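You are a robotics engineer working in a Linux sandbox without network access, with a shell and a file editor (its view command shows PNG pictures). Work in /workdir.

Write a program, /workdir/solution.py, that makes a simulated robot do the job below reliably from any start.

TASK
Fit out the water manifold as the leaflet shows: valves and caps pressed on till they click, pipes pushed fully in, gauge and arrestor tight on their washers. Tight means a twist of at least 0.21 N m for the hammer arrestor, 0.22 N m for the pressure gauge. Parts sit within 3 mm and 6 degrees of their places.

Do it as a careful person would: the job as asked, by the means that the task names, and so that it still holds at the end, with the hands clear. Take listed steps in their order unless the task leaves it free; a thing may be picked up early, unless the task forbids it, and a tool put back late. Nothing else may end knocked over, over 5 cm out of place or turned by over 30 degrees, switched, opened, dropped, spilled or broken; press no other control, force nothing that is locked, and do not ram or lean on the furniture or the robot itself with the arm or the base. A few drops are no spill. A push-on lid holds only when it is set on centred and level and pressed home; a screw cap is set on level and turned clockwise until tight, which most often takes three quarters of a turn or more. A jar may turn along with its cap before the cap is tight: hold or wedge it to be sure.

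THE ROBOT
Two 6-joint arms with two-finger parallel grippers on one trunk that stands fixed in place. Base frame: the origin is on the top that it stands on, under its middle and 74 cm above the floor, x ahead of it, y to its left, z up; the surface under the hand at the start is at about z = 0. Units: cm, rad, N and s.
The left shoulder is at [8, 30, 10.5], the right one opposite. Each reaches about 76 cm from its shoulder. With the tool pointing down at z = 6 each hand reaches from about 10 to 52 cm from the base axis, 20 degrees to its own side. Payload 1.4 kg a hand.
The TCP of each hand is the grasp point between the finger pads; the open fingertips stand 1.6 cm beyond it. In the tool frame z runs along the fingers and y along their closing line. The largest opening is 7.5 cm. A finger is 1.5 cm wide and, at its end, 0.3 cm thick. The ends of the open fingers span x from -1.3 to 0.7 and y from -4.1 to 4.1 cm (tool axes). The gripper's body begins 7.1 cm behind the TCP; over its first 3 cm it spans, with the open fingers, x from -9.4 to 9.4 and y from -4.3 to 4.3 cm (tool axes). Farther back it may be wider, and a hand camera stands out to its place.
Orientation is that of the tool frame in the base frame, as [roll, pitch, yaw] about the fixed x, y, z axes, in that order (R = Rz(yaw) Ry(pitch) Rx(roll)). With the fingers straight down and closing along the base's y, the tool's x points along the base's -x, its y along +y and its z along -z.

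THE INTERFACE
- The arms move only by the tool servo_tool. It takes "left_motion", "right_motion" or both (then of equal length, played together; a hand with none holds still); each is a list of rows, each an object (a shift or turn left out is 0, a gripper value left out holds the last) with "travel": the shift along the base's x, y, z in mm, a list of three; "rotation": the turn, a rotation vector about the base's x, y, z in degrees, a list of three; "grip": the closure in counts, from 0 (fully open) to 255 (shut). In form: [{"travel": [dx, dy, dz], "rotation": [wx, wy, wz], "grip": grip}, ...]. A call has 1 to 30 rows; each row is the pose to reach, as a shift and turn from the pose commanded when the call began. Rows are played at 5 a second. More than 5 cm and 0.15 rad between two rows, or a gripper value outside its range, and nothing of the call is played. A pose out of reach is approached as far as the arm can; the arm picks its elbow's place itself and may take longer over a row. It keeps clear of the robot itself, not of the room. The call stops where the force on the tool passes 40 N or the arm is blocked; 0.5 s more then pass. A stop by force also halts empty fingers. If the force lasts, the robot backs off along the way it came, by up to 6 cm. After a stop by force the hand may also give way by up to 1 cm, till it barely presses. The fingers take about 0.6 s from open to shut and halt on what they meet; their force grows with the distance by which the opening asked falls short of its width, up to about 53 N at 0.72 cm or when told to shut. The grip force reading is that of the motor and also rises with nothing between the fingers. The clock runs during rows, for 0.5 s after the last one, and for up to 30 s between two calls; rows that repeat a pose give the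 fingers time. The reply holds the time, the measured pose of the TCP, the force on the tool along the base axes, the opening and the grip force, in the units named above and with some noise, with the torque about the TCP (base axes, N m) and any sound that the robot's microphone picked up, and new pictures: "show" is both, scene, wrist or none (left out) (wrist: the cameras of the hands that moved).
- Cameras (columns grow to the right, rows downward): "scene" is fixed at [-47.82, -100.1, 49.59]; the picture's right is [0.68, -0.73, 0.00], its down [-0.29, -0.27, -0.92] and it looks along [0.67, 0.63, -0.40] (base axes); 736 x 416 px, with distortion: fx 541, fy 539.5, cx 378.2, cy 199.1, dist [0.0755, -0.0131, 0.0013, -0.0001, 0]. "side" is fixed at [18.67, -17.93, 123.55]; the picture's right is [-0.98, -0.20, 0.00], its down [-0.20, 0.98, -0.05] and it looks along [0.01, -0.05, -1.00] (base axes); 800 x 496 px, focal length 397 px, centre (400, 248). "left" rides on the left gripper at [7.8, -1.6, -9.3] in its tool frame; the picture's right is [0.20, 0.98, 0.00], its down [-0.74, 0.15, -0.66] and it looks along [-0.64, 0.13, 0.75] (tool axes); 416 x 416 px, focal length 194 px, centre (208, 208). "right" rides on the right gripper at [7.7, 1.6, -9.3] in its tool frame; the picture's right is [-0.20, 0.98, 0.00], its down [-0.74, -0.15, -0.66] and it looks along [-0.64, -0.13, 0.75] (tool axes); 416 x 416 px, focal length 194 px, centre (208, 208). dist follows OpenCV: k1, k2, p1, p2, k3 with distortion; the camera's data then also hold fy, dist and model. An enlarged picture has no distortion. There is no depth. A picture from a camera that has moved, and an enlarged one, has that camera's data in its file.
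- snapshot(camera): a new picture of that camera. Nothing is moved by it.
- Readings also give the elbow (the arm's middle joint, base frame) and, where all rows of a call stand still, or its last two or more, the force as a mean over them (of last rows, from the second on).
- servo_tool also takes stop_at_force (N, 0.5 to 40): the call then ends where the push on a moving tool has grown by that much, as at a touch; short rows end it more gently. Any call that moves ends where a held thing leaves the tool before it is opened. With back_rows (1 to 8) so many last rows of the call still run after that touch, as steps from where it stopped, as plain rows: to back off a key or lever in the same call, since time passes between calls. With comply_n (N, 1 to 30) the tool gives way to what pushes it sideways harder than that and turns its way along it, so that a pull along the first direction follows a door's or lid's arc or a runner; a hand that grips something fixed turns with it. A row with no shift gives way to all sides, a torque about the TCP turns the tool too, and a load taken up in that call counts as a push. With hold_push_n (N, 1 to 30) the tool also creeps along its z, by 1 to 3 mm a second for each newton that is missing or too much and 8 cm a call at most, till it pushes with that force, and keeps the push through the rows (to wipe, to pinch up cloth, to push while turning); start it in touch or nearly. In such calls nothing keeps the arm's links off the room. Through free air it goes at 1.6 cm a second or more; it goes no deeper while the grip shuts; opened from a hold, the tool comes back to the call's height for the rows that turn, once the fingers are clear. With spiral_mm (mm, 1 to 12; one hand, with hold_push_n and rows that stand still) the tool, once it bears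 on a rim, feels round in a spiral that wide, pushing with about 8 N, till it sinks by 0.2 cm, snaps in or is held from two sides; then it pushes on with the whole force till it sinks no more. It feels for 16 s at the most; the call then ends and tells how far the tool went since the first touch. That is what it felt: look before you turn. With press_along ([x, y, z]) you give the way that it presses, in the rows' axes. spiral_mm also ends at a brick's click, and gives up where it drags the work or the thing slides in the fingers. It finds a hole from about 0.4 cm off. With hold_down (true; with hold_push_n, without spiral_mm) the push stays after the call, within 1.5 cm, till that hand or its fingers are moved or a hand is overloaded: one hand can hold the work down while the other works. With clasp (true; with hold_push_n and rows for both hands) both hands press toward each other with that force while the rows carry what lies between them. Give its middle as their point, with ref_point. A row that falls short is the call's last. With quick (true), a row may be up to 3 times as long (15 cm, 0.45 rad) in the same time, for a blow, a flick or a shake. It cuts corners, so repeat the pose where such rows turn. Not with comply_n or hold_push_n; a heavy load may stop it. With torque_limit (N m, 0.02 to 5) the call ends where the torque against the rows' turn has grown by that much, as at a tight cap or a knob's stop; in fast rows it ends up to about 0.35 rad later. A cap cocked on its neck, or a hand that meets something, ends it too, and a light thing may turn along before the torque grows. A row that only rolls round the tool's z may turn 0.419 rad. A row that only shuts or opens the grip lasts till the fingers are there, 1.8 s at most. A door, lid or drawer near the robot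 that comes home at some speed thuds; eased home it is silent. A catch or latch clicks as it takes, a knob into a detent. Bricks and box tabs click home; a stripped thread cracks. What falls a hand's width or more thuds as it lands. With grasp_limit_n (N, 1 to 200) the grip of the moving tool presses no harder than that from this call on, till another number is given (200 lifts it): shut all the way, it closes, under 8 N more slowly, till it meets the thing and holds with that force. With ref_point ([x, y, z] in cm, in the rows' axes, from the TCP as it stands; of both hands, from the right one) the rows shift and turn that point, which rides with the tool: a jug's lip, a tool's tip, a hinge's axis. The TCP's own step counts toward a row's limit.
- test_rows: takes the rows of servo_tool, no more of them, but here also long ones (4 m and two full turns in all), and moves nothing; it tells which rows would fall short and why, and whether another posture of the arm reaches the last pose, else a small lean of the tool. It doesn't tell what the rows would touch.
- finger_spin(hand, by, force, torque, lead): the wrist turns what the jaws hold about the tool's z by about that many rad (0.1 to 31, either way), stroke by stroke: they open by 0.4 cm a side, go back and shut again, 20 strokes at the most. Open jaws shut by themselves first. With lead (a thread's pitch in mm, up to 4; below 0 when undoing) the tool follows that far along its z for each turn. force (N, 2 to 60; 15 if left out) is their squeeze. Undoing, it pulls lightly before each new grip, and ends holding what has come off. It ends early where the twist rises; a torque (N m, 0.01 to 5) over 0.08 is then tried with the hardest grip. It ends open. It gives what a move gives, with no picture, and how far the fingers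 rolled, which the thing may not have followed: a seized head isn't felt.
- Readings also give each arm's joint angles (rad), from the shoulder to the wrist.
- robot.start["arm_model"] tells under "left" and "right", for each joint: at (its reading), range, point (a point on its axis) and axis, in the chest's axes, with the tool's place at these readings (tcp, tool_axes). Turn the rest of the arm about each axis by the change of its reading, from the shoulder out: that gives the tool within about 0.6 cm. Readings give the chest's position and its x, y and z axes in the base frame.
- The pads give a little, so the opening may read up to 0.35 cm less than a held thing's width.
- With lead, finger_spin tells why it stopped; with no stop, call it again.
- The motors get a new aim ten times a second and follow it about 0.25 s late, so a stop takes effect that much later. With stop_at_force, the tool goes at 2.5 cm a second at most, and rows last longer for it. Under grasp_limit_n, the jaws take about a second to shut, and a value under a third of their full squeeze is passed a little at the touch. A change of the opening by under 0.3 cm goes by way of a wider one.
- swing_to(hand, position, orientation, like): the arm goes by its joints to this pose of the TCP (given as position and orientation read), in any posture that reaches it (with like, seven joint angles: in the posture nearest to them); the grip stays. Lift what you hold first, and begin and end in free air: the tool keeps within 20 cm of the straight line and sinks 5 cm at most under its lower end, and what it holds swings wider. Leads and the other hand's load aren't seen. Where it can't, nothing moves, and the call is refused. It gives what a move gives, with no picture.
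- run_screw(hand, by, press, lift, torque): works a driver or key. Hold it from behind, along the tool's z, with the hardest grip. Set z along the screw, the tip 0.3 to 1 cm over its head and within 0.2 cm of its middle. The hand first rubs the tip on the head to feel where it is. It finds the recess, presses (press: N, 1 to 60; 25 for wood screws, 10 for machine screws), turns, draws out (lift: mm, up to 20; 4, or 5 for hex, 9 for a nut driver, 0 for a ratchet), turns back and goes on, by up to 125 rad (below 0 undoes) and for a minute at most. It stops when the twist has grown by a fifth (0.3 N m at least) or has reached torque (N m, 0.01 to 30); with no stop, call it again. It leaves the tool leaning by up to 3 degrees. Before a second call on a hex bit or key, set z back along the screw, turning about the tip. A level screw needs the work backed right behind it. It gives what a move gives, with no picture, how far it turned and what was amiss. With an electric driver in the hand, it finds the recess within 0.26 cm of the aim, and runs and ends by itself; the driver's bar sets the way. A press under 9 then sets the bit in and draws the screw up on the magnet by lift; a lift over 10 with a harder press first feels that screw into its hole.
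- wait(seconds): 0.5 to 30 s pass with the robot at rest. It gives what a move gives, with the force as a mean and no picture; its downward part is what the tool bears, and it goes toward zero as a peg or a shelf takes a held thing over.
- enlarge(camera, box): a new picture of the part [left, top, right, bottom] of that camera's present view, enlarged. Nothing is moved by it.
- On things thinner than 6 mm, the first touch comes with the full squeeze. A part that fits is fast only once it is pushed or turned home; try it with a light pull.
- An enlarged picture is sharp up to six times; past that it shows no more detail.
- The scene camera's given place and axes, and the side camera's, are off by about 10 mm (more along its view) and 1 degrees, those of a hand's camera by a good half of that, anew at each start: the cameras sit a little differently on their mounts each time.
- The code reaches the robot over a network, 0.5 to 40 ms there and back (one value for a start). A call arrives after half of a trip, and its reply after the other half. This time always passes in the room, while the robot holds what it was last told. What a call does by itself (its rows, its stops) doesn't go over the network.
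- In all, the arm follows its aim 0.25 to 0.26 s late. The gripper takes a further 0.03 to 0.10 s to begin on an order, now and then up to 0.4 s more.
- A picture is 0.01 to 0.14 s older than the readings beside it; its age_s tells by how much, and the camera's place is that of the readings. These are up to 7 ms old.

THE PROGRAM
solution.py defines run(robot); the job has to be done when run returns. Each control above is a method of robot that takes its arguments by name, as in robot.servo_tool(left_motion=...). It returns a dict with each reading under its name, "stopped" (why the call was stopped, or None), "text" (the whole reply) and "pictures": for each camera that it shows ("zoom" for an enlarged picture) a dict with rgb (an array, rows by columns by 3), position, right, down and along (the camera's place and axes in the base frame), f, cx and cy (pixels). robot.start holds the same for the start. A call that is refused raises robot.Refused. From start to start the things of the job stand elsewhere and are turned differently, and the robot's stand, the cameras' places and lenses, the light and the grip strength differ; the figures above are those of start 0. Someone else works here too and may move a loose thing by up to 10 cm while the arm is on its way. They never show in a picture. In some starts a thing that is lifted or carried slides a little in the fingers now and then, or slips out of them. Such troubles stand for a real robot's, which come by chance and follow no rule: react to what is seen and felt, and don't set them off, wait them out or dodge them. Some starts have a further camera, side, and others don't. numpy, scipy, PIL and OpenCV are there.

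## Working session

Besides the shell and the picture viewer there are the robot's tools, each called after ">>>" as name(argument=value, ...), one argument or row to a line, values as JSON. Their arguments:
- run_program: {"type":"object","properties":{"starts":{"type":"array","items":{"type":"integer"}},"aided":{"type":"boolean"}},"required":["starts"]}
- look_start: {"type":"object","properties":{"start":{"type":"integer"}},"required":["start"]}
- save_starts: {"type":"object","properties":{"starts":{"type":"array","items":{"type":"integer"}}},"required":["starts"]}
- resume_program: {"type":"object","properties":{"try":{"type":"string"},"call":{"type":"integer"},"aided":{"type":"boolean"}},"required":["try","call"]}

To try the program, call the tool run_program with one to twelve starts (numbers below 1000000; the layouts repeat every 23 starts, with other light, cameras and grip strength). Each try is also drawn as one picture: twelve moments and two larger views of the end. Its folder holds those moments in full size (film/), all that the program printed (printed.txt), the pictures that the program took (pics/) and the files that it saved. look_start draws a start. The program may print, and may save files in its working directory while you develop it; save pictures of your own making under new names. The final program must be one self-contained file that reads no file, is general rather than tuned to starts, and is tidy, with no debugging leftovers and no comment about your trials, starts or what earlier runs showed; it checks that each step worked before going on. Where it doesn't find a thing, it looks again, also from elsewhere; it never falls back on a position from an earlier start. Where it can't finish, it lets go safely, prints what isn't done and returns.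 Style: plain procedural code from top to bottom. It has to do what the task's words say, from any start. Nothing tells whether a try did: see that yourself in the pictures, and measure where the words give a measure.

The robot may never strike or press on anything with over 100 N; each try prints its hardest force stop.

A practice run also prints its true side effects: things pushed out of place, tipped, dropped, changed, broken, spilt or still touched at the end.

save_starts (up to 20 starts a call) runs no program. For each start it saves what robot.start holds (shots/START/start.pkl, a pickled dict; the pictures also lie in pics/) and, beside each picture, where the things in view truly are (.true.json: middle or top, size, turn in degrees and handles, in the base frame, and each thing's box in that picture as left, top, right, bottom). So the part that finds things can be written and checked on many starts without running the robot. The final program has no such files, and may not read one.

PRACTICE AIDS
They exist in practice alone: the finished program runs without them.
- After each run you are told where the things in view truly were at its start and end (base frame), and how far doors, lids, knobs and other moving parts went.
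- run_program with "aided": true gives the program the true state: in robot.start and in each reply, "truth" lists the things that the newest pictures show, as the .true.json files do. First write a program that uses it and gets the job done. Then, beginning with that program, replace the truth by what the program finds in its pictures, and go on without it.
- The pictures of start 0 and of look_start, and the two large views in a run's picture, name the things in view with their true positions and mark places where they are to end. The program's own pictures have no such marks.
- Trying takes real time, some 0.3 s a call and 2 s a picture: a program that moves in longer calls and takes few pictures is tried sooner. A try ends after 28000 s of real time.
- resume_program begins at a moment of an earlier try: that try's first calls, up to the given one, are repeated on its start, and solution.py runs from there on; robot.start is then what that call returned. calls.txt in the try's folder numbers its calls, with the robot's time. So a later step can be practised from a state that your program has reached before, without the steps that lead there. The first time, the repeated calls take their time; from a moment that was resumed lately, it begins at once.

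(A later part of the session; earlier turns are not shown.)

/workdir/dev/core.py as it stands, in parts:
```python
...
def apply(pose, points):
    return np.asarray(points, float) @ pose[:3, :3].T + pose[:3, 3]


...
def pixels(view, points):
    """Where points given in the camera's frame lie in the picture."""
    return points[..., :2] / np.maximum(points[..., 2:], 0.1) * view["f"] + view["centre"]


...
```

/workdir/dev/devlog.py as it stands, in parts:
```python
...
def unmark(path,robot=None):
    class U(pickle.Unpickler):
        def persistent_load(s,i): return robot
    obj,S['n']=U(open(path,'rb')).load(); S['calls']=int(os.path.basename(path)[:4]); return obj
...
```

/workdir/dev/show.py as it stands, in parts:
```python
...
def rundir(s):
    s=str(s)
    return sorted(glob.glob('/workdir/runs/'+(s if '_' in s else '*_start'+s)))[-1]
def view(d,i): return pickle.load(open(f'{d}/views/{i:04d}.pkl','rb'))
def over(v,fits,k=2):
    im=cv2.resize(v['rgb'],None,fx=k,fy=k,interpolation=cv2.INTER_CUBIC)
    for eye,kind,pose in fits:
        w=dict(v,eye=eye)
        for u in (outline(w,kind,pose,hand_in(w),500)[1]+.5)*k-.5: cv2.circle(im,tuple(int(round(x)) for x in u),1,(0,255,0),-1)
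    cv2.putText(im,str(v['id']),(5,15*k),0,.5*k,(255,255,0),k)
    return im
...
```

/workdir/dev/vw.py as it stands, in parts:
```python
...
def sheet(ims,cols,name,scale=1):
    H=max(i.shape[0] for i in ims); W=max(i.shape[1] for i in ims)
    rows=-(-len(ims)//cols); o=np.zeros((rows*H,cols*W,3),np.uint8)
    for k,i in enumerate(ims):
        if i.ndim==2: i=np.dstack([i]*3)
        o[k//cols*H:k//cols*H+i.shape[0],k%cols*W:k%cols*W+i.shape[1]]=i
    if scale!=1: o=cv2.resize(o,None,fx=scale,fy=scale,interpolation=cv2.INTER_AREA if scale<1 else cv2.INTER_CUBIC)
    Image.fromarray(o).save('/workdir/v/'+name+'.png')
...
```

View /workdir/start0/pics/000_scene.png

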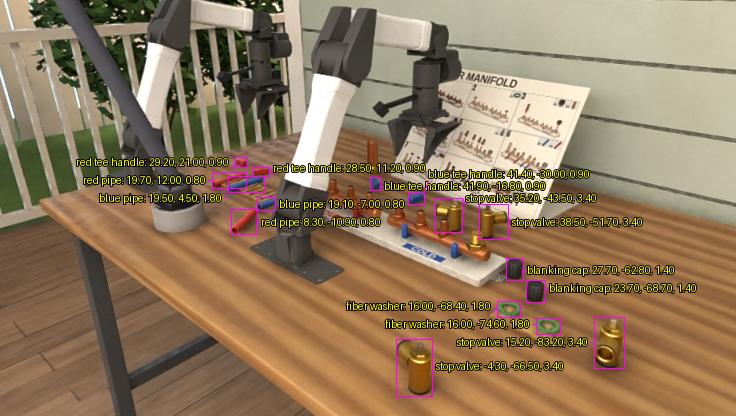

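```bash
cd /workdir && W=150 dev/lg 31 748 770; echo; W=130 dev/lg 28 372 400 | head -12; echo; W=150 dev/lg 24 660 697 | grep -v push; echo; grep -h "IN PLACE" runs/019_*/log.txt | sed -E 's/[][]/ /g' | awk '{k=$5; n[k]++; s[k]=s[k]" "sprintf("%.2f",(k=="pipe")?-$13:$15); if($9<0.5||$8<0.3) print} END{for(k in n) print k,s[k]}' | sed -E 's/ +/ /g; s/ 0\./ ./g; s/-0\./-./g'
```

```text
 749 1092.0 check_hold handle 296 0.509 0.528 [0. -0.26 -0.07 0. -0. 0.] [0.5 -0. 1.69] 1.56
 750 1092.0 SIGHT handle [-0.04 0.21 0.11] [-1.11 -0.56 0.16] drift [-0. 0. 0.] [0.8 -1.2 0.4]
 754 1096.6 IN PLACE handle 298 0.132 0.192 0.413 [-0.18 0.19 -1.06 0.02 0. 1.36]
 759 1100.1 check_place handle 301 0.263 0.0 [0.01 -0. 1.09 -1.59 1.55 0.27] [-1.59 16.25 12.56]
 760 1100.1 check_place handle 302 0.272 0.0 [0. 0. 0.49 0.08 0.7 0.44] [-1.5 16.95 13.]
 760 1100.1 STEP 14 handle red 14.7
 760 1100.1 plan handle 66 26 [(31.550)] right [5.94 22.61] [0.73 0.68 1.34 1.17 -0.03 0.89 0.45 0.23 1.57 1.4 -0.03 0.42]
 760 1100.1 plan handle 73 4 [(1.776)] right [0.76 0.71] [0.38 -0.08 1.85 1.35 -0.19 1.91 0.28 -0.05 1.91 1.28 -0.19 1.82]
 766 1112.4 check_place handle 305 0.174 0.0 [0. 0. -0.07 -0.04 0.44 0.34] [-1.55 17.39 13.34]
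 769 1112.4 check_place handle 308 0.232 0.0 [0. 0. -0.04 2.97 1.7 0.21] [1.47 18.65 13.21]
 769 1112.4 STEP 14 handle red 14.7
 769 1112.4 plan handle 66 16 [(5.235)] left [0.63 1.86] [-0.76 0.36 1.84 0.61 0.43 0.98 -1.05 0.67 0.93 1.03 0.25 0.5]

 372 581.8 IN PLACE cap 165 0.572 0.572 0.823 [-0.07 -0.02 0. -0. 0. -0.02]
 372 581.8 STEP 5 cap -14.7
 378 588.8 STEP 5 cap -14.7

 660 946.4 check_hold pipe 282 0.603 0.616 [-0.02 -0.18 0.08 0.01 0. -0.06] [0.06 -0.03 0.98] 1.46
 661 946.4 SIGHT pipe [1.83 -0.04 2.96] [0.01 0.01 0.16] drift [-0.09 0.01 0.07] [0.8 1.1 2.7]
 665 951.7 check_hold pipe 284 0.637 0.629 [-0.01 0.77 0.13 -0.01 -0. 0.06] [0.05 -0.04 1.04] 1.46
 666 951.7 SIGHT pipe [-0.1 0.01 1.99] [0.07 1.95 -0.16] drift [0.19 0.01 0.07] [-6.3 0.1 -0.5]
 675 963.7 check_hold pipe 286 0.679 0.695 [0.01 0.22 -0.01 0. 0. 0.01] [0.05 -0.03 1.05] 1.46
 676 963.7 SIGHT pipe [-0.05 0.03 0.22] [0.18 2.19 0.06] drift [-0.05 0. 0.03] [-2.3 0.4 -0.5]
 684 974.2 check_hold pipe 288 0.68 0.724 SLID [-0.05 0.44 0.27 -0.02 -0.02 0.08] [0.03 -0.05 1.13] 1.46
 685 974.2 SIGHT pipe [-0.16 -0.03 0.22] [0.18 2.35 -0.16] drift [-0.02 0.03 0.02] [-1.4 1.1 -0.6]
 692 983.2 check_hold pipe 290 0.729 0.739 [-0. 0.05 0.03 -0. -0. 0.] [0.02 -0.06 1.13] 1.46
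 693 983.2 SIGHT pipe [-0.16 -0.03 0.21] [0.07 2.17 -0.16] drift [-0.03 0.01 0.05] [-0.5 0.9 -0.8]
 697 987.7 IN PLACE pipe 292 0.498 0.498 0.742 [-0. -0.43 -0.33 -0.28 -0. -0.01]
 697 987.7 STEP 13 pipe blue -9.3
 697 987.7 plan pipe 3185 4 [(inf), (6.352), (12.377), (18.402)] left [0.02 0.03 0.1 0.11] [-0.49 0.62 1.43 1.08 0.01 0.16 -1.28 0.47 1.65 1. 0.02 0.3

 504 814.6 IN PLACE valve 210 .511 .511 .362 -.16 -.07 .04 -. .01 .01 
 502 747.0 IN PLACE valve 226 .464 .464 .428 -.06 .02 -.4 .01 .01 -. 
 531 777.7 IN PLACE valve 241 .499 .499 .486 -.01 .13 .58 .01 -. -.09 
 581 856.7 IN PLACE valve 261 .506 .506 .491 .18 -.01 -.14 .01 -.01 -.08 
 485 712.6 IN PLACE valve 220 .577 .577 .482 -.15 -.01 -.06 . .01 -.03 
 535 786.2 IN PLACE valve 240 .528 .528 .464 -.05 -.05 -.19 . -. -.04 
 588 847.9 IN PLACE valve 264 .584 .584 .481 .07 -. .12 .01 -. -.04 
 450 682.6 IN PLACE valve 197 .578 .578 .495 -.1 .09 -.38 .01 .01 -.09 
 502 752.2 IN PLACE valve 221 .548 .548 .491 .01 .04 -.32 .01 -. -.07 
 501 761.3 IN PLACE valve 209 .388 .388 .364 -.12 .09 -.26 .01 . .02 
 531 800.8 IN PLACE valve 222 .441 .441 .482 -. .25 .29 .02 -. -.16 
 560 840.5 IN PLACE valve 235 .429 .429 .455 .22 .23 -.07 .02 -. -.16 
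 588 877.6 IN PLACE valve 247 .412 .412 .49 .28 .34 -.23 .02 -.02 -.18 
 562 874.8 IN PLACE valve 243 .534 .534 .389 -.17 -.14 .03 -. . .01 
 437 692.4 IN PLACE valve 179 .519 .519 .497 -.26 .2 -.28 .02 -. -.11 
 511 795.6 IN PLACE valve 209 .538 .538 .492 .06 .1 .33 .01 .01 -.12 
 557 858.7 IN PLACE valve 228 .522 .522 .494 -.01 .07 .1 .01 -.01 -.12 
 754 1096.6 IN PLACE handle 298 .132 .192 .413 -.18 .19 -1.06 .02 . 1.36 
 434 688.4 IN PLACE valve 178 .491 .491 .494 -.07 .11 -.2 .01 -. -.1 
 474 739.5 IN PLACE valve 196 .483 .483 .28 .1 -.12 -.1 . -. -. 
gauge .04 -.02 .00 -.00 -.03 -.06 -.03 -.03 -.03
pipe .04 -.02 -.02 .03 -.05 .09 -.06 -.02 -.03 .02 .01 .28 -.00 .01 -.09 -.13 -.10 .03 -.01 -.03 -.05 -.03 -.08 -.02 -.04 -.03
cap .00 -.00 -.01 -.06 -.01 -.01 -.00 -.01 -.03 -.04 -.02 .01 -.02 -.01 -.02 -.03 -.01
arrestor .11 .04 .06 .08 .05 .14 .04 .10 -.01 .04
washer .01 -.11 -.01 -.03 -.03 .02 .01 .02 -.08 -.14 -.06 .03 .01 .02 -.14 .04 -.08 .00 -.11 -.10 .04 -.15
handle .04 -.01 .12 .03 .11 .05 .03 .08 .11 .01 -.03 -.34 -.24 1.36 .15 .04 .02 .03
valve -.07 .01 -.07 -.08 -.15 -.00 -.09 -.08 -.10 -.03 -.04 -.04 -.12 -.09 -.07 -.10 .02 -.16 -.16 -.18 -.11 -.07 .01 -.10 -.11 -.15 -.12 -.12 -.19 -.10 -.00 -.07
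```

```bash
cd /workdir && W=140 dev/lg 32 0 300 "guess|follow|travel|found" | grep -v calibrate | head -70
```

```text
 8 9.2 fingers 0.553 [0. -0.01 0. -1.32 -0.32 1.06]
 16 17.9 fingers 0.551 [0. -0. -0.01 0.87 0.41 -0.57]
 33 38.5 fix 7 400 0.42 [0.15 0.12 0.07 -0.01 0.01 0.02]
 33 38.5 fix 8 400 0.51 [-0.03 0.04 -0.01 0. -0. -0.01]
 33 38.5 fix 10 400 0.35 [0.03 0.01 0.1 0. -0.01 -0.02]
 50 63.1 fix 16 309 0.57 [-0.01 0.03 -0. 0.02 0.04 0.07]
 50 63.1 leaflet 0.423 [23.24 -3.57] 12.446
 52 71.0 fix 22 400 0.57 [-0.06 -0.08 -0.02 0. -0.01 -0.02]
 54 73.0 fix 23 400 0.54 [-0.03 -0.03 0.02 0. 0.02 -0.01]
 56 76.4 fix 24 400 0.52 [-0.03 0.07 -0.01 0. -0. -0.02]
 58 79.9 fix 25 400 0.55 [0.03 0.02 0.01 0. 0. 0.02]
 60 82.1 fix 26 400 0.55 [0.05 0.01 0.02 0. -0. 0.01]
 62 85.7 fix 27 400 0.52 [-0. -0.06 -0.02 0.01 -0.01 0.03]
 65 95.5 fix 28 400 0.53 [0.02 -0.02 -0.02 0. -0. -0.01]
 67 98.6 fix 29 400 0.51 [-0.05 0.09 0. 0.03 -0.02 -0.03]
 69 101.7 fix 30 400 0.5 [-0.02 -0.02 0.02 0.01 -0.01 -0.01]
 71 105.5 fix 31 400 0.53 [0.01 0.06 0.04 0. 0.01 0.]
 73 108.4 fix 32 400 0.42 [0.03 -0.13 0.08 -0. 0.03 -0.02]
 75 112.5 fix 33 400 0.51 [-0.04 0.03 -0.08 -0. -0. 0.02]
 78 120.4 fix 34 171 0.61 [-0.07 0.09 -0. 0.06 -0.09 -0.]
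 95 125.6 fix 50 400 0.52 [0.14 -0.04 0.12 0.01 0.1 -0.2]
 102 129.8 fix 56 400 0.41 [0. 0.01 -0.01 0.12 0.09 -0.04]
 110 133.8 fix 63 156 0.51 [-0.1 0.01 0.06 0.15 -0.12 0.31]
 120 142.4 fix 70 400 0.38 [-0.06 -0.04 -0.02 -0.04 -0.1 0.1]
 123 145.3 fix 72 400 0.32 [0.03 -0.05 0.08 -0.08 -0.01 -0.09]
 127 148.7 fix 75 400 0.34 [-0.07 -0.04 0.01 -0.05 -0.03 0.02]
 134 152.4 fix 81 400 0.4 [0.18 -0.05 -0.16 -0.09 0.12 0.13]
 143 165.8 fix 88 359 0.49 [0.21 0.18 0.27 0.09 -0.3 0.3]
 153 170.0 fix 97 270 0.48 [-0.15 0.34 -0.22 -0.11 -0.21 0.2]
 205 196.6 STEP 0 washer 21.5
 205 196.6 plan washer 600 17 [(7.457)] right [1.27 1.31] [-0.31 0.92 1.01 0.65 0.28 0.4 0.56 0.1 2.02 0.88 -0.68 -1.18]
 211 211.0 check_place washer 145 0.0 0.0 [0. 0. 0. 0. 0. 0.] [-8.85 -33.38 1.46]
 219 211.0 check_place washer 153 0.0 0.0 [0. 0. 0. 0. 0. 0.] [-8.85 -33.38 1.46]
 221 217.8 fix 154 400 0.52 [-0.06 0.48 0.19 -0.02 -0.32 0.08]
 226 217.8 STEP 0 washer 21.5
 226 217.8 plan washer 552 12 [(11.870)] right [1.47 1.78] [-0.49 1.12 0.72 0.57 -0.39 -0.3 0.5 -0.07 2.29 0.5 -0.76 -0.86]
 226 217.8 plan washer 600 38 [(11.791)] right [2.35 1.83] [-0.53 1.07 0.77 0.86 -0.75 -0.83 0.47 0.1 2.1 0.81 -0.86 -1.25]
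 227 224.6 >> servo_tool right hand out of reach, approached as far as the arm can: row 20 (row 20: the arm can't take that pose from this p
 229 226.5 check_place washer 160 0.531 0.995 [-0.04 0.01 -0. 0.1 -0.54 0.53] [-8.9 -34.21 2.1]
 229 226.5 STEP 0 washer 21.5
 229 226.5 plan washer 552 13 [(12.089)] right [1.69 1.78] [-0.44 1.04 0.89 0.42 -0.16 -0.09 0.5 -0.07 2.29 0.5 -0.76 -0.86]
 229 226.5 plan washer 600 19 [(10.910)] right [4.73 1.31] [-0.35 0.9 1.02 0.61 0.09 0.16 0.56 0.1 2.03 0.88 -0.68 -1.18]
 232 230.9 gone washer [-8.9 -40.4 1.24] 161 -0.393
 239 230.9 check_place washer 168 0.44 0.922 [0.03 0.01 -0. -0.12 1.04 -0.76] [-9.02 -33.17 1.34]
 242 235.5 check_place washer 169 0.366 0.951 [-0. -0. 0. 0.06 0.3 0.46] [-8.96 -32.87 1.79]
 242 235.5 close_in [-1.12 -0.42 -1.2] [0.2 -0.6 0.7]
 245 238.8 check_place washer 170 0.483 0.957 [0. -0. -0. 0.05 0.48 0.17] [-8.91 -32.39 1.96]
 245 238.8 close_in [-1.95 -0.27 -1.08] [-2.2 0.8 1.]
 248 242.1 check_place washer 171 0.582 0.934 [0.01 0. -0. 0.01 0.44 0.06] [-8.9 -31.94 2.02]
 248 242.1 close_in [-1.22 -0.05 -0.49] [-0.6 -0.2 0.4]
 251 245.3 check_place washer 172 0.585 0.901 [0.01 -0. -0. -0.05 0.27 0.04] [-8.95 -31.68 2.06]
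 251 245.3 close_in [-0.9 -0.19 -0.3] [2.7 -1.9 0.5]
 253 247.1 check_place washer 173 0.549 0.881 [0.01 -0. -0. -0.06 -0.91 -0.08] [-9.01 -32.58 1.98]
 253 247.1 STEP 0 washer 21.5
 253 247.1 plan washer 608 43 [(14.126)] right [10.47 0.91] [-0.35 1.06 0.64 1. 0.06 0.18 0.65 0.12 1.94 0.95 -0.5 -1.12]
 263 251.5 check_place washer 181 0.213 0.593 [0. 0. 0. 0.99 -2.64 -0.13] [-8.02 -35.23 1.85]
 264 251.5 gone valve [-8.17 -28.05 -0.06] 182 -0.109
 264 251.5 gone cap [-2.58 -34.25 -0.02] 182 -0.243
 275 251.5 check_place washer 193 0.08 0.166 [0. 0. -0. 1.09 -2.79 -0.09] [-7.91 -35.38 1.89]
 276 259.0 >> servo_tool right hand out of reach, approached as far as the arm can: row 18 (row 18: joint 4 at its end (1 is at the shoulder
 279 262.8 fix 194 400 0.49 [-0.34 0.24 0.39 0.01 -0.68 0.33]
 284 262.8 STEP 0 washer 21.5
 284 262.8 plan washer 584 44 [(19.741)] right [13.56 1.31] [-0.28 1.01 0.82 0.84 0.45 0.66 0.56 0.09 2.03 0.88 -0.68 -1.18]
 284 262.8 plan washer 788 44 [(19.741), (inf), (inf), (inf)] right [13.56 1.31] [-0.28 1.01 0.82 0.84 0.45 0.66 0.56 0.09 2.03 0.88 -0.68 -
 292 271.6 check_place washer 205 0.118 -0.382 [0. 0. 0. -1.05 -5.4 -0.06] [-10.17 -38.77 1.19]
```

```bash
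cd /workdir && python dev/show.py 32 140 145 160 161 168 169 170 172; cp v/a.png v/b.png; python dev/show.py 31 296 298 298r 301; W=170 dev/lg 32 205 242 "guess|plan|calibrate" | head -30
```

```text
 205 196.6 STEP 0 washer 21.5
 205 196.6 travel left [1.2 -0.3 1.87 1.48 0. 0.] [0. 19.32 0.]
 206 205.2 follow 23 miss [0. 0. -5. 9. -8. 7.] way [1. -0. 0. 0. -0. -0.] lag [4. 10. 10. 9. 11. 6.] [0.8 2.5 1.8] -0.04
 206 205.2 travel right [-0.31 0.9 0.93 0.75 0.28 0.4] [0. 10.5 2.22]
 207 209.7 follow 18 miss [0. -26. 27. -24. -1. -2.] way [1. 0. 1. -1. 0. 1.] lag [4. 7. 8. 8. 10. 7.] [-5.5 1.6 -0.7] -0.01
 211 211.0 check_place washer 145 0.0 0.0 [0. 0. 0. 0. 0. 0.] [-8.85 -33.38 1.46]
 219 211.0 check_place washer 153 0.0 0.0 [0. 0. 0. 0. 0. 0.] [-8.85 -33.38 1.46]
 219 211.0 travel right [-0.7 0.95 0.74 1.37 -0.51 1.92] [2.14 14.81 1.27]
 220 217.8 follow 22 miss [-0. -12. 32. -16. 1. 1.] way [-0. 0. 1. -1. -0. 1.] lag [4. 7. 8. 8. 10. 7.] [-6.8 6. -2.1] -0.01
 221 217.8 fix 154 400 0.52 [-0.06 0.48 0.19 -0.02 -0.32 0.08]
 225 217.8 found washer [-8.9 -40.4 1.24] 158
 226 217.8 found washer [-9. -33.67 1.57] 159
 226 217.8 STEP 0 washer 21.5
 226 217.8 travel right [-0.53 1.07 0.65 0.98 -0.75 -0.83] [0.66 21.83 3.16]
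 227 224.6 >> servo_tool right hand out of reach, approached as far as the arm can: row 20 (row 20: the arm can't take that pose from this posture; short by 0.5 cm and 0.
 228 226.5 follow 6 miss [1. 87. -62. 80. -9. -7.] way [-0. -0. 0. -0. -0. 0.] lag [4. 7. 8. 8. 10. 7.] [5.8 -2.6 -0.8] 0.05
 228 226.5 ERROR travel
 229 226.5 check_place washer 160 0.531 0.995 [-0.04 0.01 -0. 0.1 -0.54 0.53] [-8.9 -34.21 2.1]
 229 226.5 STEP 0 washer 21.5
 229 226.5 travel right [-0.35 0.89 0.93 0.7 0.09 0.16] [0. 5. 0.]
 230 229.8 follow 9 miss [5. -94. 75. -61. -2. -29.] way [1. -1. 1. -1. 1. 1.] lag [4. 7. 8. 8. 10. 7.] [-11.1 3.6 -2.8] 0.06
 232 230.9 gone washer [-8.9 -40.4 1.24] 161 -0.393
 239 230.9 check_place washer 168 0.44 0.922 [0.03 0.01 -0. -0.12 1.04 -0.76] [-9.02 -33.17 1.34]
 241 235.5 follow 8 miss [2. -50. 20. 6. 13. -9.] way [0. 1. 1. -1. 0. 1.] lag [4. 7. 8. 7. 10. 8.] [0.2 -0.6 0.7] 0.03
 242 235.5 check_place washer 169 0.366 0.951 [-0. -0. 0. 0.06 0.3 0.46] [-8.96 -32.87 1.79]
 242 235.5 close_in [-1.12 -0.42 -1.2] [0.2 -0.6 0.7]
```

View /workdir/v/b.png

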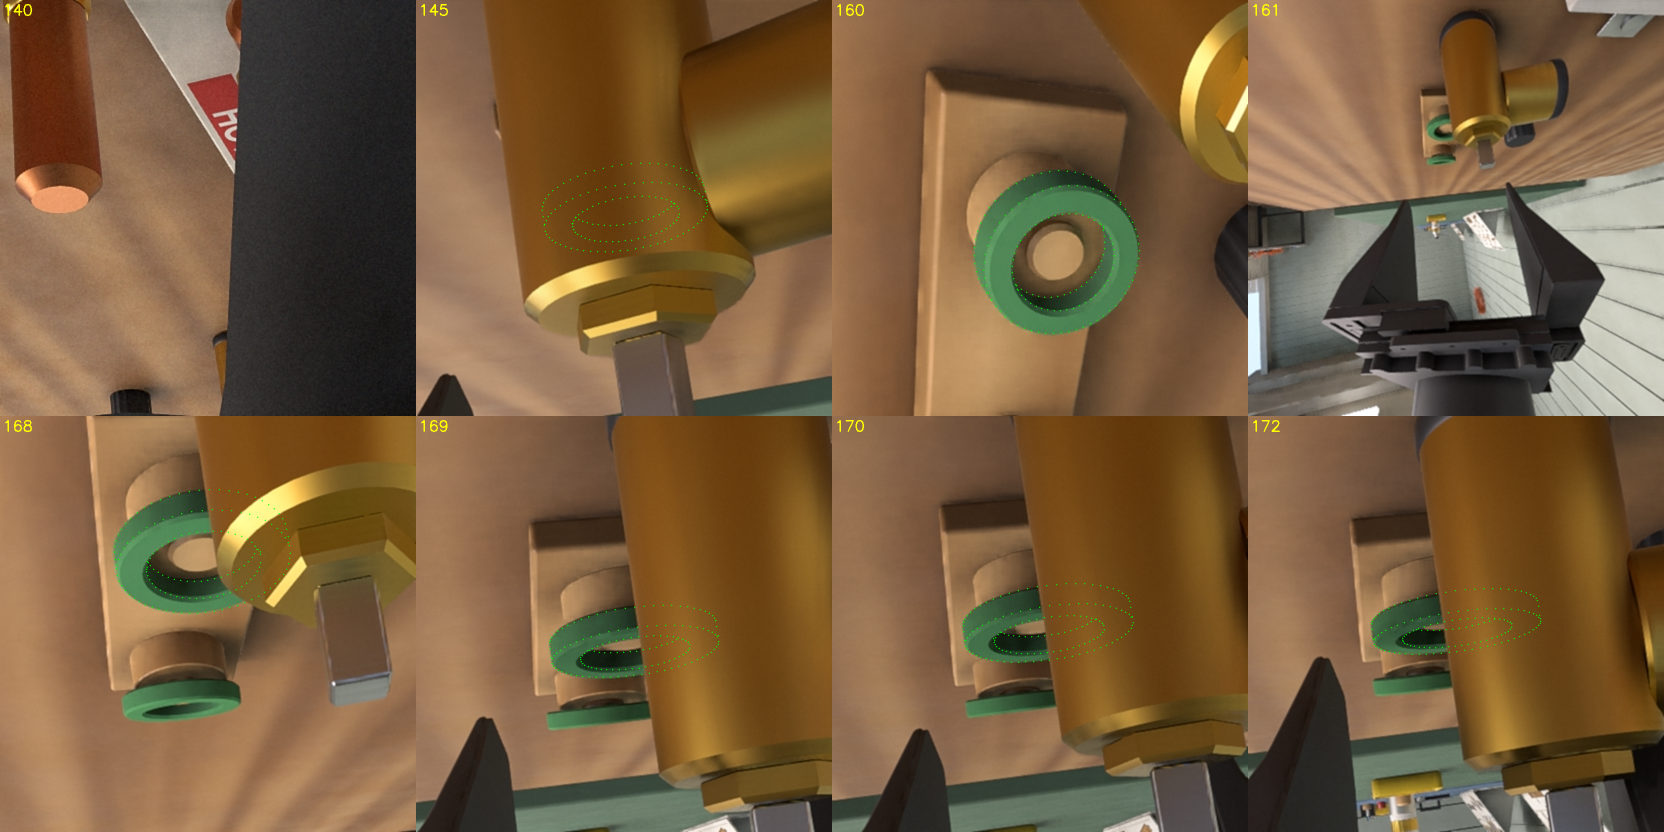

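View /workdir/v/a.png

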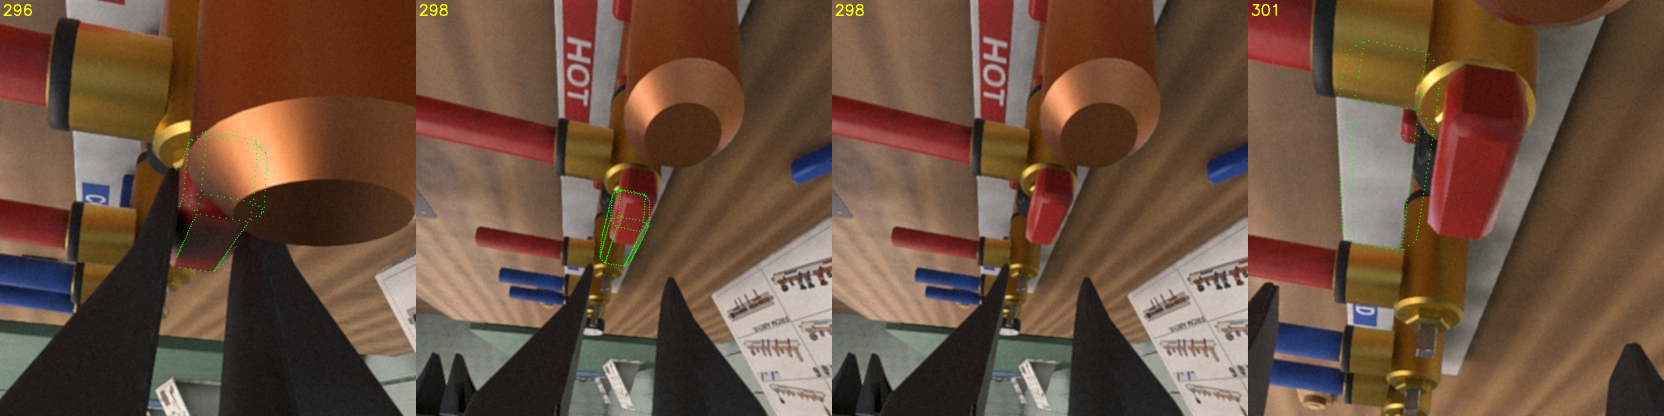

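```bash
cd /workdir && for s in 13 14 24 25 31 33; do echo -n "$s: "; grep -h "SIGHT pipe" runs/019_start$s/log.txt | sed -E 's/[][]/ /g' | awk '{ if($5>1) printf("\n   "); else if ($7>1) printf("(%.2f %.2f %.2f|%.0f) ",$5,$6,$7,$9)}' | sed -E 's/([ (-])0\./\1./g' | tr -d '\n' | sed 's/   / ## /g'; echo; done; W=140 dev/lg 33 540 562 | grep push
```

```text
13:  ## (-.05 -.01 2.02|1) ##  (-.75 .02 2.11|5) (-.10 -.05 2.28|2) (-.08 -.11 2.29|2) (.18 .04 2.29|2) (-.16 .11 2.28|2) (-.06 .27 2.29|2) (-.07 -.03 2.31|2) (-.06 -.23 2.28|2) (-.23 -.02 2.28|2) (.18 .21 2.29|2) (.33 -.34 2.32|2) (-.51 .02 2.11|2) ##  (-.13 .02 2.05|2) ##  (-.44 -.01 2.26|2) ##  (-.40 -.16 2.23|2) (.02 -.02 2.08|2) (-.02 .03 2.09|2) 
14:  ## (-.30 -.08 2.10|1) ##  (-.14 .01 1.90|1) ##  (-.05 -.01 1.95|1) ##  (-.04 -.06 1.90|1) 
24:  ## (-.25 -.18 2.16|1) (.06 .02 1.98|1) (.12 -.02 1.94|2) ##  (-.43 -.05 2.20|2) (.26 .00 1.20|0) ##  (-.10 .01 1.99|2) ##  (-.30 -.10 2.26|1) (.09 .04 2.12|2) (-.15 -.02 2.26|2) 
25:  ## (.00 -.09 1.20|-0) ##  (-.45 .27 1.96|2) (-.05 -.11 1.75|1) ##  ##  (-.19 -.15 2.06|1) (-.23 -.13 2.08|2) (-.02 -.12 2.03|2) 
31:  ## (-.14 -.06 2.10|1) ##  (-.46 -.03 2.44|2) (.28 .03 2.14|1) (-.41 -.05 2.33|3) (.27 -.04 1.40|0) ##  (-.06 .03 1.95|1) ##  (-.26 .15 2.17|2) (.17 -.03 1.12|-0) 
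33:  ## (-.30 .04 2.08|1) (.10 -.05 1.85|1) ##  (-.45 .07 2.02|2) (.04 -.01 1.32|1) ##  ##  (-.10 -.01 1.90|2) 
 541 839.6 push 2.5 [-0.2 -0.11 1.9] [-0.18 1.12 0.45] [-6. -1. -1.8]
 546 845.4 push 2.5 [-0.1 -0.02 1.85] [-0.14 1.09 0.52] [-7.2 -1.2 -0.4]
 549 847.1 push 2.0 [0.1 -0.05 1.86] [-0.14 0.95 0.62] [-5.3 0.8 2.7]
 550 848.6 push 4.0 [0.22 -0.01 0.16] [-0.19 -2.09 -0.44] [-1.9 -0.6 -1.9]
 551 850.1 push 4.0 [0.15 -0. -0.32] [-0.2 -0.82 0.17] [-9.2 -1.9 -1.7]
 552 851.7 push 4.0 [0.15 -0. -0.32] [-0.2 -0.82 0.17] [-8.53 -1.59 -1.03]
 553 853.2 push 6.0 [0.15 -0.02 -0.36] [-0.13 -0.65 0.17] [-9.1 -1.5 -0.1]
 554 854.8 push 8.0 [0.16 -0.05 -0.42] [-0.12 -0.65 0.17] [-13.2 -3.1 -0.5]
 555 856.3 push 10.0 [0.18 -0.07 -0.47] [-0.23 -0.64 0.15] [-11.1 -1.2 0.8]
```

```bash
cd /workdir && for s in 13 14 23 24 25 29 31 33; do echo -n "$s: "; grep -h "SIGHT pipe" runs/019_start$s/log.txt | sed -E 's/[][]/ /g' | awk '{ if ($7<1) printf("(%.2f %.2f %.2f|%.1f) ",$5,$6,$7,$9)}' | sed -E 's/([ (-])0\./\1./g'; echo; done; W=150 dev/lg 13 638 672 | grep -v push;  W=150 dev/lg 13 706 724 | grep -v push; python dev/show.py 13 $(grep "check_hold pipe" runs/019_start13/log.txt | awk '$1>655 && $1<690 {print $5, $5"r"}' | head -4)
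```

```text
13: (.19 -.03 -.23|0.5) (-.00 .02 -.12|-.0) (-.10 -.03 .14|-.6) (-.14 -.03 -.18|0.6) (-.28 -.10 .78|3.4) (.14 .00 -.21|-1.8) 
14: (.24 .02 .88|-.7) (-.27 -.16 -.16|3.0) (-.58 -.15 -.25|4.6) (-.22 -.03 -.26|0.7) (.15 -.05 -.32|0.3) 
23: (-.03 -.07 -.15|1.2) 
24: (-.40 -.20 -.11|4.6) (-.37 -.18 -.05|3.8) (-.05 .03 .22|2.2) (-.16 -.03 .22|2.4) (-.16 -.03 .21|2.2) (-.12 -.09 .67|2.4) (-.17 -.09 -.02|1.5) 
25: (-.45 -.22 -.28|2.8) (-.62 .01 -.39|3.8) (-.22 -.02 .04|-.9) (-.22 -.01 -.31|0.2) (.06 -.09 -.27|0.6) 
29: (.16 -.04 .60|-.6) (-.54 -.03 -.10|4.3) 
31: (.14 -.05 .52|-1.0) (-.51 -.01 -.18|3.2) (-.42 -.01 -.09|3.8) (.06 -.03 -.17|0.9) (-.06 -.09 -.14|1.6) 
33: (-.45 -.03 -.25|3.7) (-.52 -.17 -.29|3.7) (-.04 .10 .57|-1.1) (-.02 .10 -.20|0.3) (-.05 -.04 -.23|1.0) 
 638 995.3 IN PLACE pipe 260 0.553 0.553 0.773 [0. -0.19 0.56 -0.04 -0.03 -0.]
 638 995.3 STEP 11 pipe red 3.9
 638 995.3 plan pipe 163 2 [(0.359)] right [0.19 0.08] [1.33 0.29 1.89 0.91 -0.16 -1.26 0.23 -0.41 2.23 1.17 0.05 0.19]
 643 1003.1 check_place pipe 263 0.552 0.924 [0. 0. 0.38 -0.04 -0.12 0.07] [-16.91 32.5 0.88]
 646 1006.6 check_place pipe 264 0.45 0.696 [0.01 0.01 -0.21 0.16 -0.02 -0.] [-16.75 32.48 0.87]
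 646 1006.6 close_in [-0.01 0.19 0.07] [-0.5 0.8 1.5]
 648 1009.7 touch [-0.1 -0.11 -0.17] [-0.2 -0.1 4.6]
 649 1011.0 shut 1.45
 651 1012.7 check_hold pipe 265 0.472 0.468 [-0.05 0.56 -0.31 -0.01 0.01 -0.01] [-2.19 0.01 1.15] 1.48
 654 1020.4 check_hold pipe 266 0.52 0.489 [0.05 -0.24 0.25 -0.01 -0.01 -0.] [-2.19 -0.01 1.14] 1.45
 655 1020.4 SIGHT pipe [2.1 0.04 3.11] [-0.18 -0.23 -0.15] drift [0.07 -0.09 -0.02] [0.95 1.85 1.53]
 659 1025.7 check_hold pipe 268 0.482 0.55 SLID [0.03 3.07 0.13 -0.02 -0.03 0.34] [-2.21 -0.04 1.48] 1.45
 660 1025.7 SIGHT pipe [-0.75 0.02 2.11] [-0.03 4.73 0.16] drift [0.12 -0.15 0.07] [-4.1 0.7 1.4]
 664 1031.3 check_hold pipe 270 0.597 0.606 [-0.03 0.49 -0.11 0. 0.01 0.05] [-2.21 -0.03 1.53] 1.45
 665 1031.3 SIGHT pipe [-0.1 -0.05 2.28] [-0.08 2.49 0.25] drift [0.15 -0.13 0.06] [-5.3 0.3 -0.1]
 669 1036.8 check_hold pipe 272 0.616 0.64 [0. 0.1 0.01 0.01 -0. 0.] [-2.2 -0.03 1.53] 1.45
 670 1036.8 SIGHT pipe [-0.08 -0.11 2.29] [-0.18 2.28 0.04] drift [0.15 -0.11 0.05] [-2. -0.7 -0.5]
 709 1080.6 check_hold pipe 288 0.62 0.522 [0.01 -0.23 0.05 -0. -0. -0.02] [-2.21 -0.03 1.51] 1.45
 710 1080.6 SIGHT pipe [0.33 -0.34 2.32] [-0.07 1.89 0.08] drift [0.18 -0.14 0.03] [-1.2 2.2 0.5]
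 714 1086.1 check_hold pipe 290 0.596 0.591 [-0. 0.24 -0.01 0. -0. 0.02] [-2.21 -0.03 1.52] 1.45
 715 1086.1 SIGHT pipe [-0.51 0.02 2.11] [-0.19 2.38 0.09] drift [0.15 -0.16 0.06] [0.4 0.5 -2.2]
 716 1088.0 ASIDE
 718 1093.5 check_hold pipe 292 0.553 0.447 [0.11 -0.59 0.44 0. -0.02 -0.05] [-2.2 -0.06 1.47] 1.45
 723 1101.3 DOWN [-16. -30. 0.81]
 724 1101.3 check_place pipe 293 0.576 0.909 [0. 0. 0.77 0.08 0.33 0.07] [-15.92 -29.67 0.87]
 724 1101.3 STEP 11 pipe red 3.9
 724 1101.3 plan pipe 71 2 [(4.445)] right [0.06 2.4] [-1.29 0.45 1.73 1.14 0.03 -0.03 0.17 -0.07 2.03 1.36 -0.02 0.13]
```

View /workdir/v/a.png

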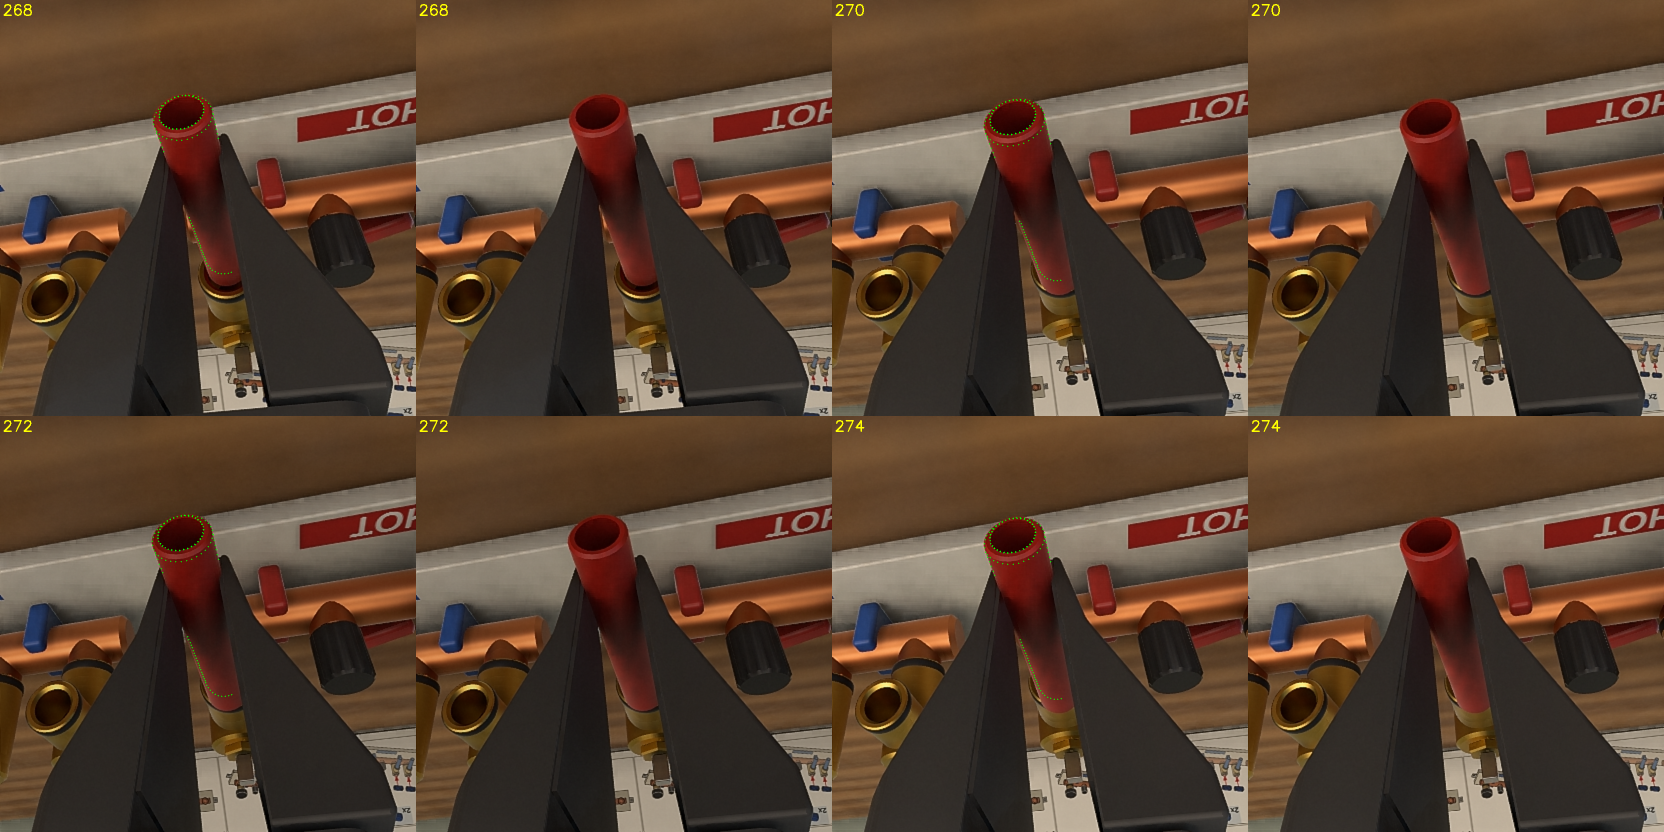

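```bash
cd /workdir && grep "SLID" runs/019_*/log.txt | sed -E 's/runs.019_start//; s/.log.txt:/ /; s/[][]/ /g' | awk '{ if ($5!="pipe" || $8/$7>1.2) printf("%s %s %s %s %.2f %.2f | %.0f %.0f %.0f %.2f %.2f %.2f\n",$1,$2,$5,$6,$7,$8,$10,$11,$12,$13,$14,$15)}' | awk '!($1==31 && $2>760)' | sed -E 's/([ (-])0\./\1./g'; grep -c "SLID" runs/019_*/log.txt | cut -d: -f2 | xargs
python - <<'EOF'
import sys; sys.path.insert(0,'/workdir/dev')
from show import *
ims=[]
for s,i,(x,y) in ((13,266,(185,115)),(13,268,(185,115)),(24,282,None),(33,None,None)):
    d=rundir(s)
    if i is None: break
    v=view(d,i); eye,k,p=devlog.unmark(glob.glob(f'{d}/marks/*_fit{i:04d}.pkl')[0])
    for e in (-4.5,4.5):
        x,y=pixels(v,apply(inv(eye)@p,(0,0,e))).astype(int)
        for f in ([],[(eye,k,p)]):
            im=np.pad(over(v,f,5),((250,250),(250,250),(0,0))); ims.append(im[5*y+50:5*y+450,5*x+50:5*x+450])
    if i==268: break
sheet(ims,4,'a',1)
EOF
```

```text
12 147 washer 89 .62 .67 | -0 0 -0 -.02 -.01 -.23
13 148 washer 88 .59 .70 | -1 -0 -0 -.04 -.02 -.15
13 189 washer 105 .10 .59 | -5 1 0 .29 -.02 -.78
13 195 washer 108 .67 .72 | -1 0 -0 .02 .01 -.02
13 356 cap 144 .53 .59 | -1 -0 -0 -.01 .02 .00
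13 411 cap 169 .38 .56 | 0 2 0 .41 -.02 -.43
13 861 pipe 342 .49 .59 | 0 3 1 .15 -.05 .17
13 889 handle 352 .40 .46 | -1 1 -0 -.02 -.00 .18
13 950 handle 375 .37 .43 | -0 0 0 -.02 .01 .02
14 170 washer 111 .62 .67 | 0 0 0 -.04 -.02 -.26
14 210 washer 128 .58 .62 | -0 1 -0 .03 -.00 -.03
14 226 washer 134 .48 .53 | 0 0 -0 -.01 .01 .03
14 246 arrestor 144 .62 .67 | 0 0 -0 -.02 .01 -.03
14 256 arrestor 149 .52 .57 | 1 1 -0 .08 -.05 -.04
14 321 gauge 156 .58 .65 | -1 0 0 -.01 .00 -.16
14 458 valve 207 .49 .54 | 1 -0 -1 .13 -.04 -.21
14 545 valve 247 .37 .44 | 0 -1 1 -.01 -.07 -.14
14 594 pipe 266 .57 .72 | -0 -1 -1 -.24 .00 .24
14 763 handle 326 .43 .49 | -0 0 -1 -.06 -.02 -.02
14 765 handle 327 .39 .44 | -1 0 -0 .05 .03 -.06
23 200 washer 117 .55 .61 | 1 -1 -0 -.02 -.04 -.06
23 231 arrestor 129 .48 .53 | 0 -0 -0 .02 -.02 -.02
23 416 cap 188 .43 .52 | -0 -0 -0 .03 .02 -.05
23 440 valve 198 .50 .55 | 0 -0 0 .04 -.02 -.19
23 550 valve 247 .69 .72 | -0 0 0 .09 .04 .04
23 603 pipe 269 .56 .69 | -0 -0 -0 -.16 -.03 .15
24 185 washer 119 .55 .59 | 0 0 0 .00 -.00 .01
24 209 washer 129 .67 .72 | -0 0 -0 .04 -.00 -.04
24 231 arrestor 137 .61 .66 | 0 -0 -0 .01 -.04 -.00
24 353 cap 156 .48 .53 | -0 0 -0 .01 .01 -.01
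24 488 valve 215 .53 .58 | 0 0 0 .02 -.02 .01
24 571 pipe 251 .51 .61 | -0 -0 -2 -.18 .07 .08
24 600 pipe 260 .40 .55 | 0 5 1 .14 -.09 .26
24 812 handle 334 .46 .51 | 0 -1 0 -.04 -.03 .07
24 845 handle 347 .46 .51 | -1 0 -0 -.02 -.00 .01
24 876 handle 359 .46 .51 | 0 0 0 -.02 -.04 -.18
25 205 washer 121 .52 .56 | 0 0 0 .01 -.01 -.25
25 247 washer 138 .41 .51 | -0 0 0 .03 -.01 -.04
25 282 arrestor 154 .47 .53 | -0 -0 0 -.14 -.03 -.16
25 415 cap 175 .43 .47 | -0 0 -0 .03 .01 -.03
25 649 pipe 271 .43 .62 | -0 -0 -1 -.30 .03 .26
25 777 handle 314 .39 .43 | -1 -0 -0 .01 .03 -.03
25 828 handle 334 .32 .41 | -0 0 0 -.06 -.03 .09
25 830 handle 335 .35 .44 | -1 -1 -0 -.01 .03 .25
25 858 handle 346 .35 .40 | 2 1 -1 -.09 -.09 .20
25 865 handle 349 .34 .39 | -1 -0 -0 -.02 .03 .03
25 892 handle 359 .35 .43 | 2 1 1 -.10 -.07 .20
25 895 handle 360 .30 .36 | -2 0 -0 .00 .04 .01
28 175 washer 114 .63 .71 | 0 1 0 .06 .01 -.07
28 206 washer 128 .66 .71 | -0 0 -0 .04 .00 -.04
28 358 cap 159 .48 .54 | -1 -0 -0 .03 .03 -.04
29 157 washer 98 .66 .71 | 0 0 0 .04 .01 -.04
29 433 valve 185 .48 .59 | 1 -0 2 .04 -.02 -.06
31 163 washer 102 .56 .60 | 1 0 0 .03 -.00 -.04
31 179 washer 108 .48 .53 | -0 2 0 .04 .01 -.03
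31 212 washer 120 .52 .57 | -0 1 0 .08 -.00 -.08
31 227 arrestor 126 .54 .65 | -0 0 0 .01 -.03 -.01
31 361 cap 147 .49 .53 | 0 -0 -0 -.05 -.01 .02
31 569 pipe 232 .46 .60 | -0 -1 -2 -.11 .07 .14
31 590 pipe 239 .48 .61 | 0 3 -0 .06 .03 .29
31 662 pipe 266 .35 .70 | 0 1 -0 -.31 -.03 .09
31 735 handle 291 .29 .38 | 1 1 1 -.10 .04 .08
31 737 handle 292 .37 .45 | 1 0 -0 .15 -.04 -.16
32 447 washer 315 .37 .42 | 0 -0 -0 -.08 .01 .11
33 142 washer 85 .16 .63 | 1 -0 -0 -.12 -.03 -.19
33 184 washer 101 .53 .60 | 0 1 -0 .05 -.02 -.05
33 204 arrestor 109 .54 .60 | 0 0 -0 .02 -.04 -.00
33 265 gauge 118 .56 .60 | -0 -1 0 -.06 -.01 .01
33 324 cap 127 .54 .60 | 1 -0 -0 -.10 -.02 -.18
33 330 cap 130 .50 .56 | -0 0 0 .04 .02 -.04
33 484 valve 200 .57 .61 | -0 -0 1 -.04 -.01 -.28
33 535 pipe 219 .57 .70 | -0 0 -0 -.25 -.04 -.08
33 725 handle 291 .39 .43 | -1 0 -1 .02 -.00 .00
33 767 handle 309 .54 .60 | 1 0 -0 .02 -.01 -.03
33 788 handle 316 .48 .54 | -1 0 -0 -.01 -.00 -.07
33 817 handle 327 .48 .52 | -1 1 0 .06 .00 -.01
33 854 handle 341 .52 .58 | -0 -0 -0 .06 .03 .20
33 872 handle 347 .40 .49 | -1 0 -1 -.03 -.00 .01
1 13 18 6 16 19 0 3 4 36 1 20
```

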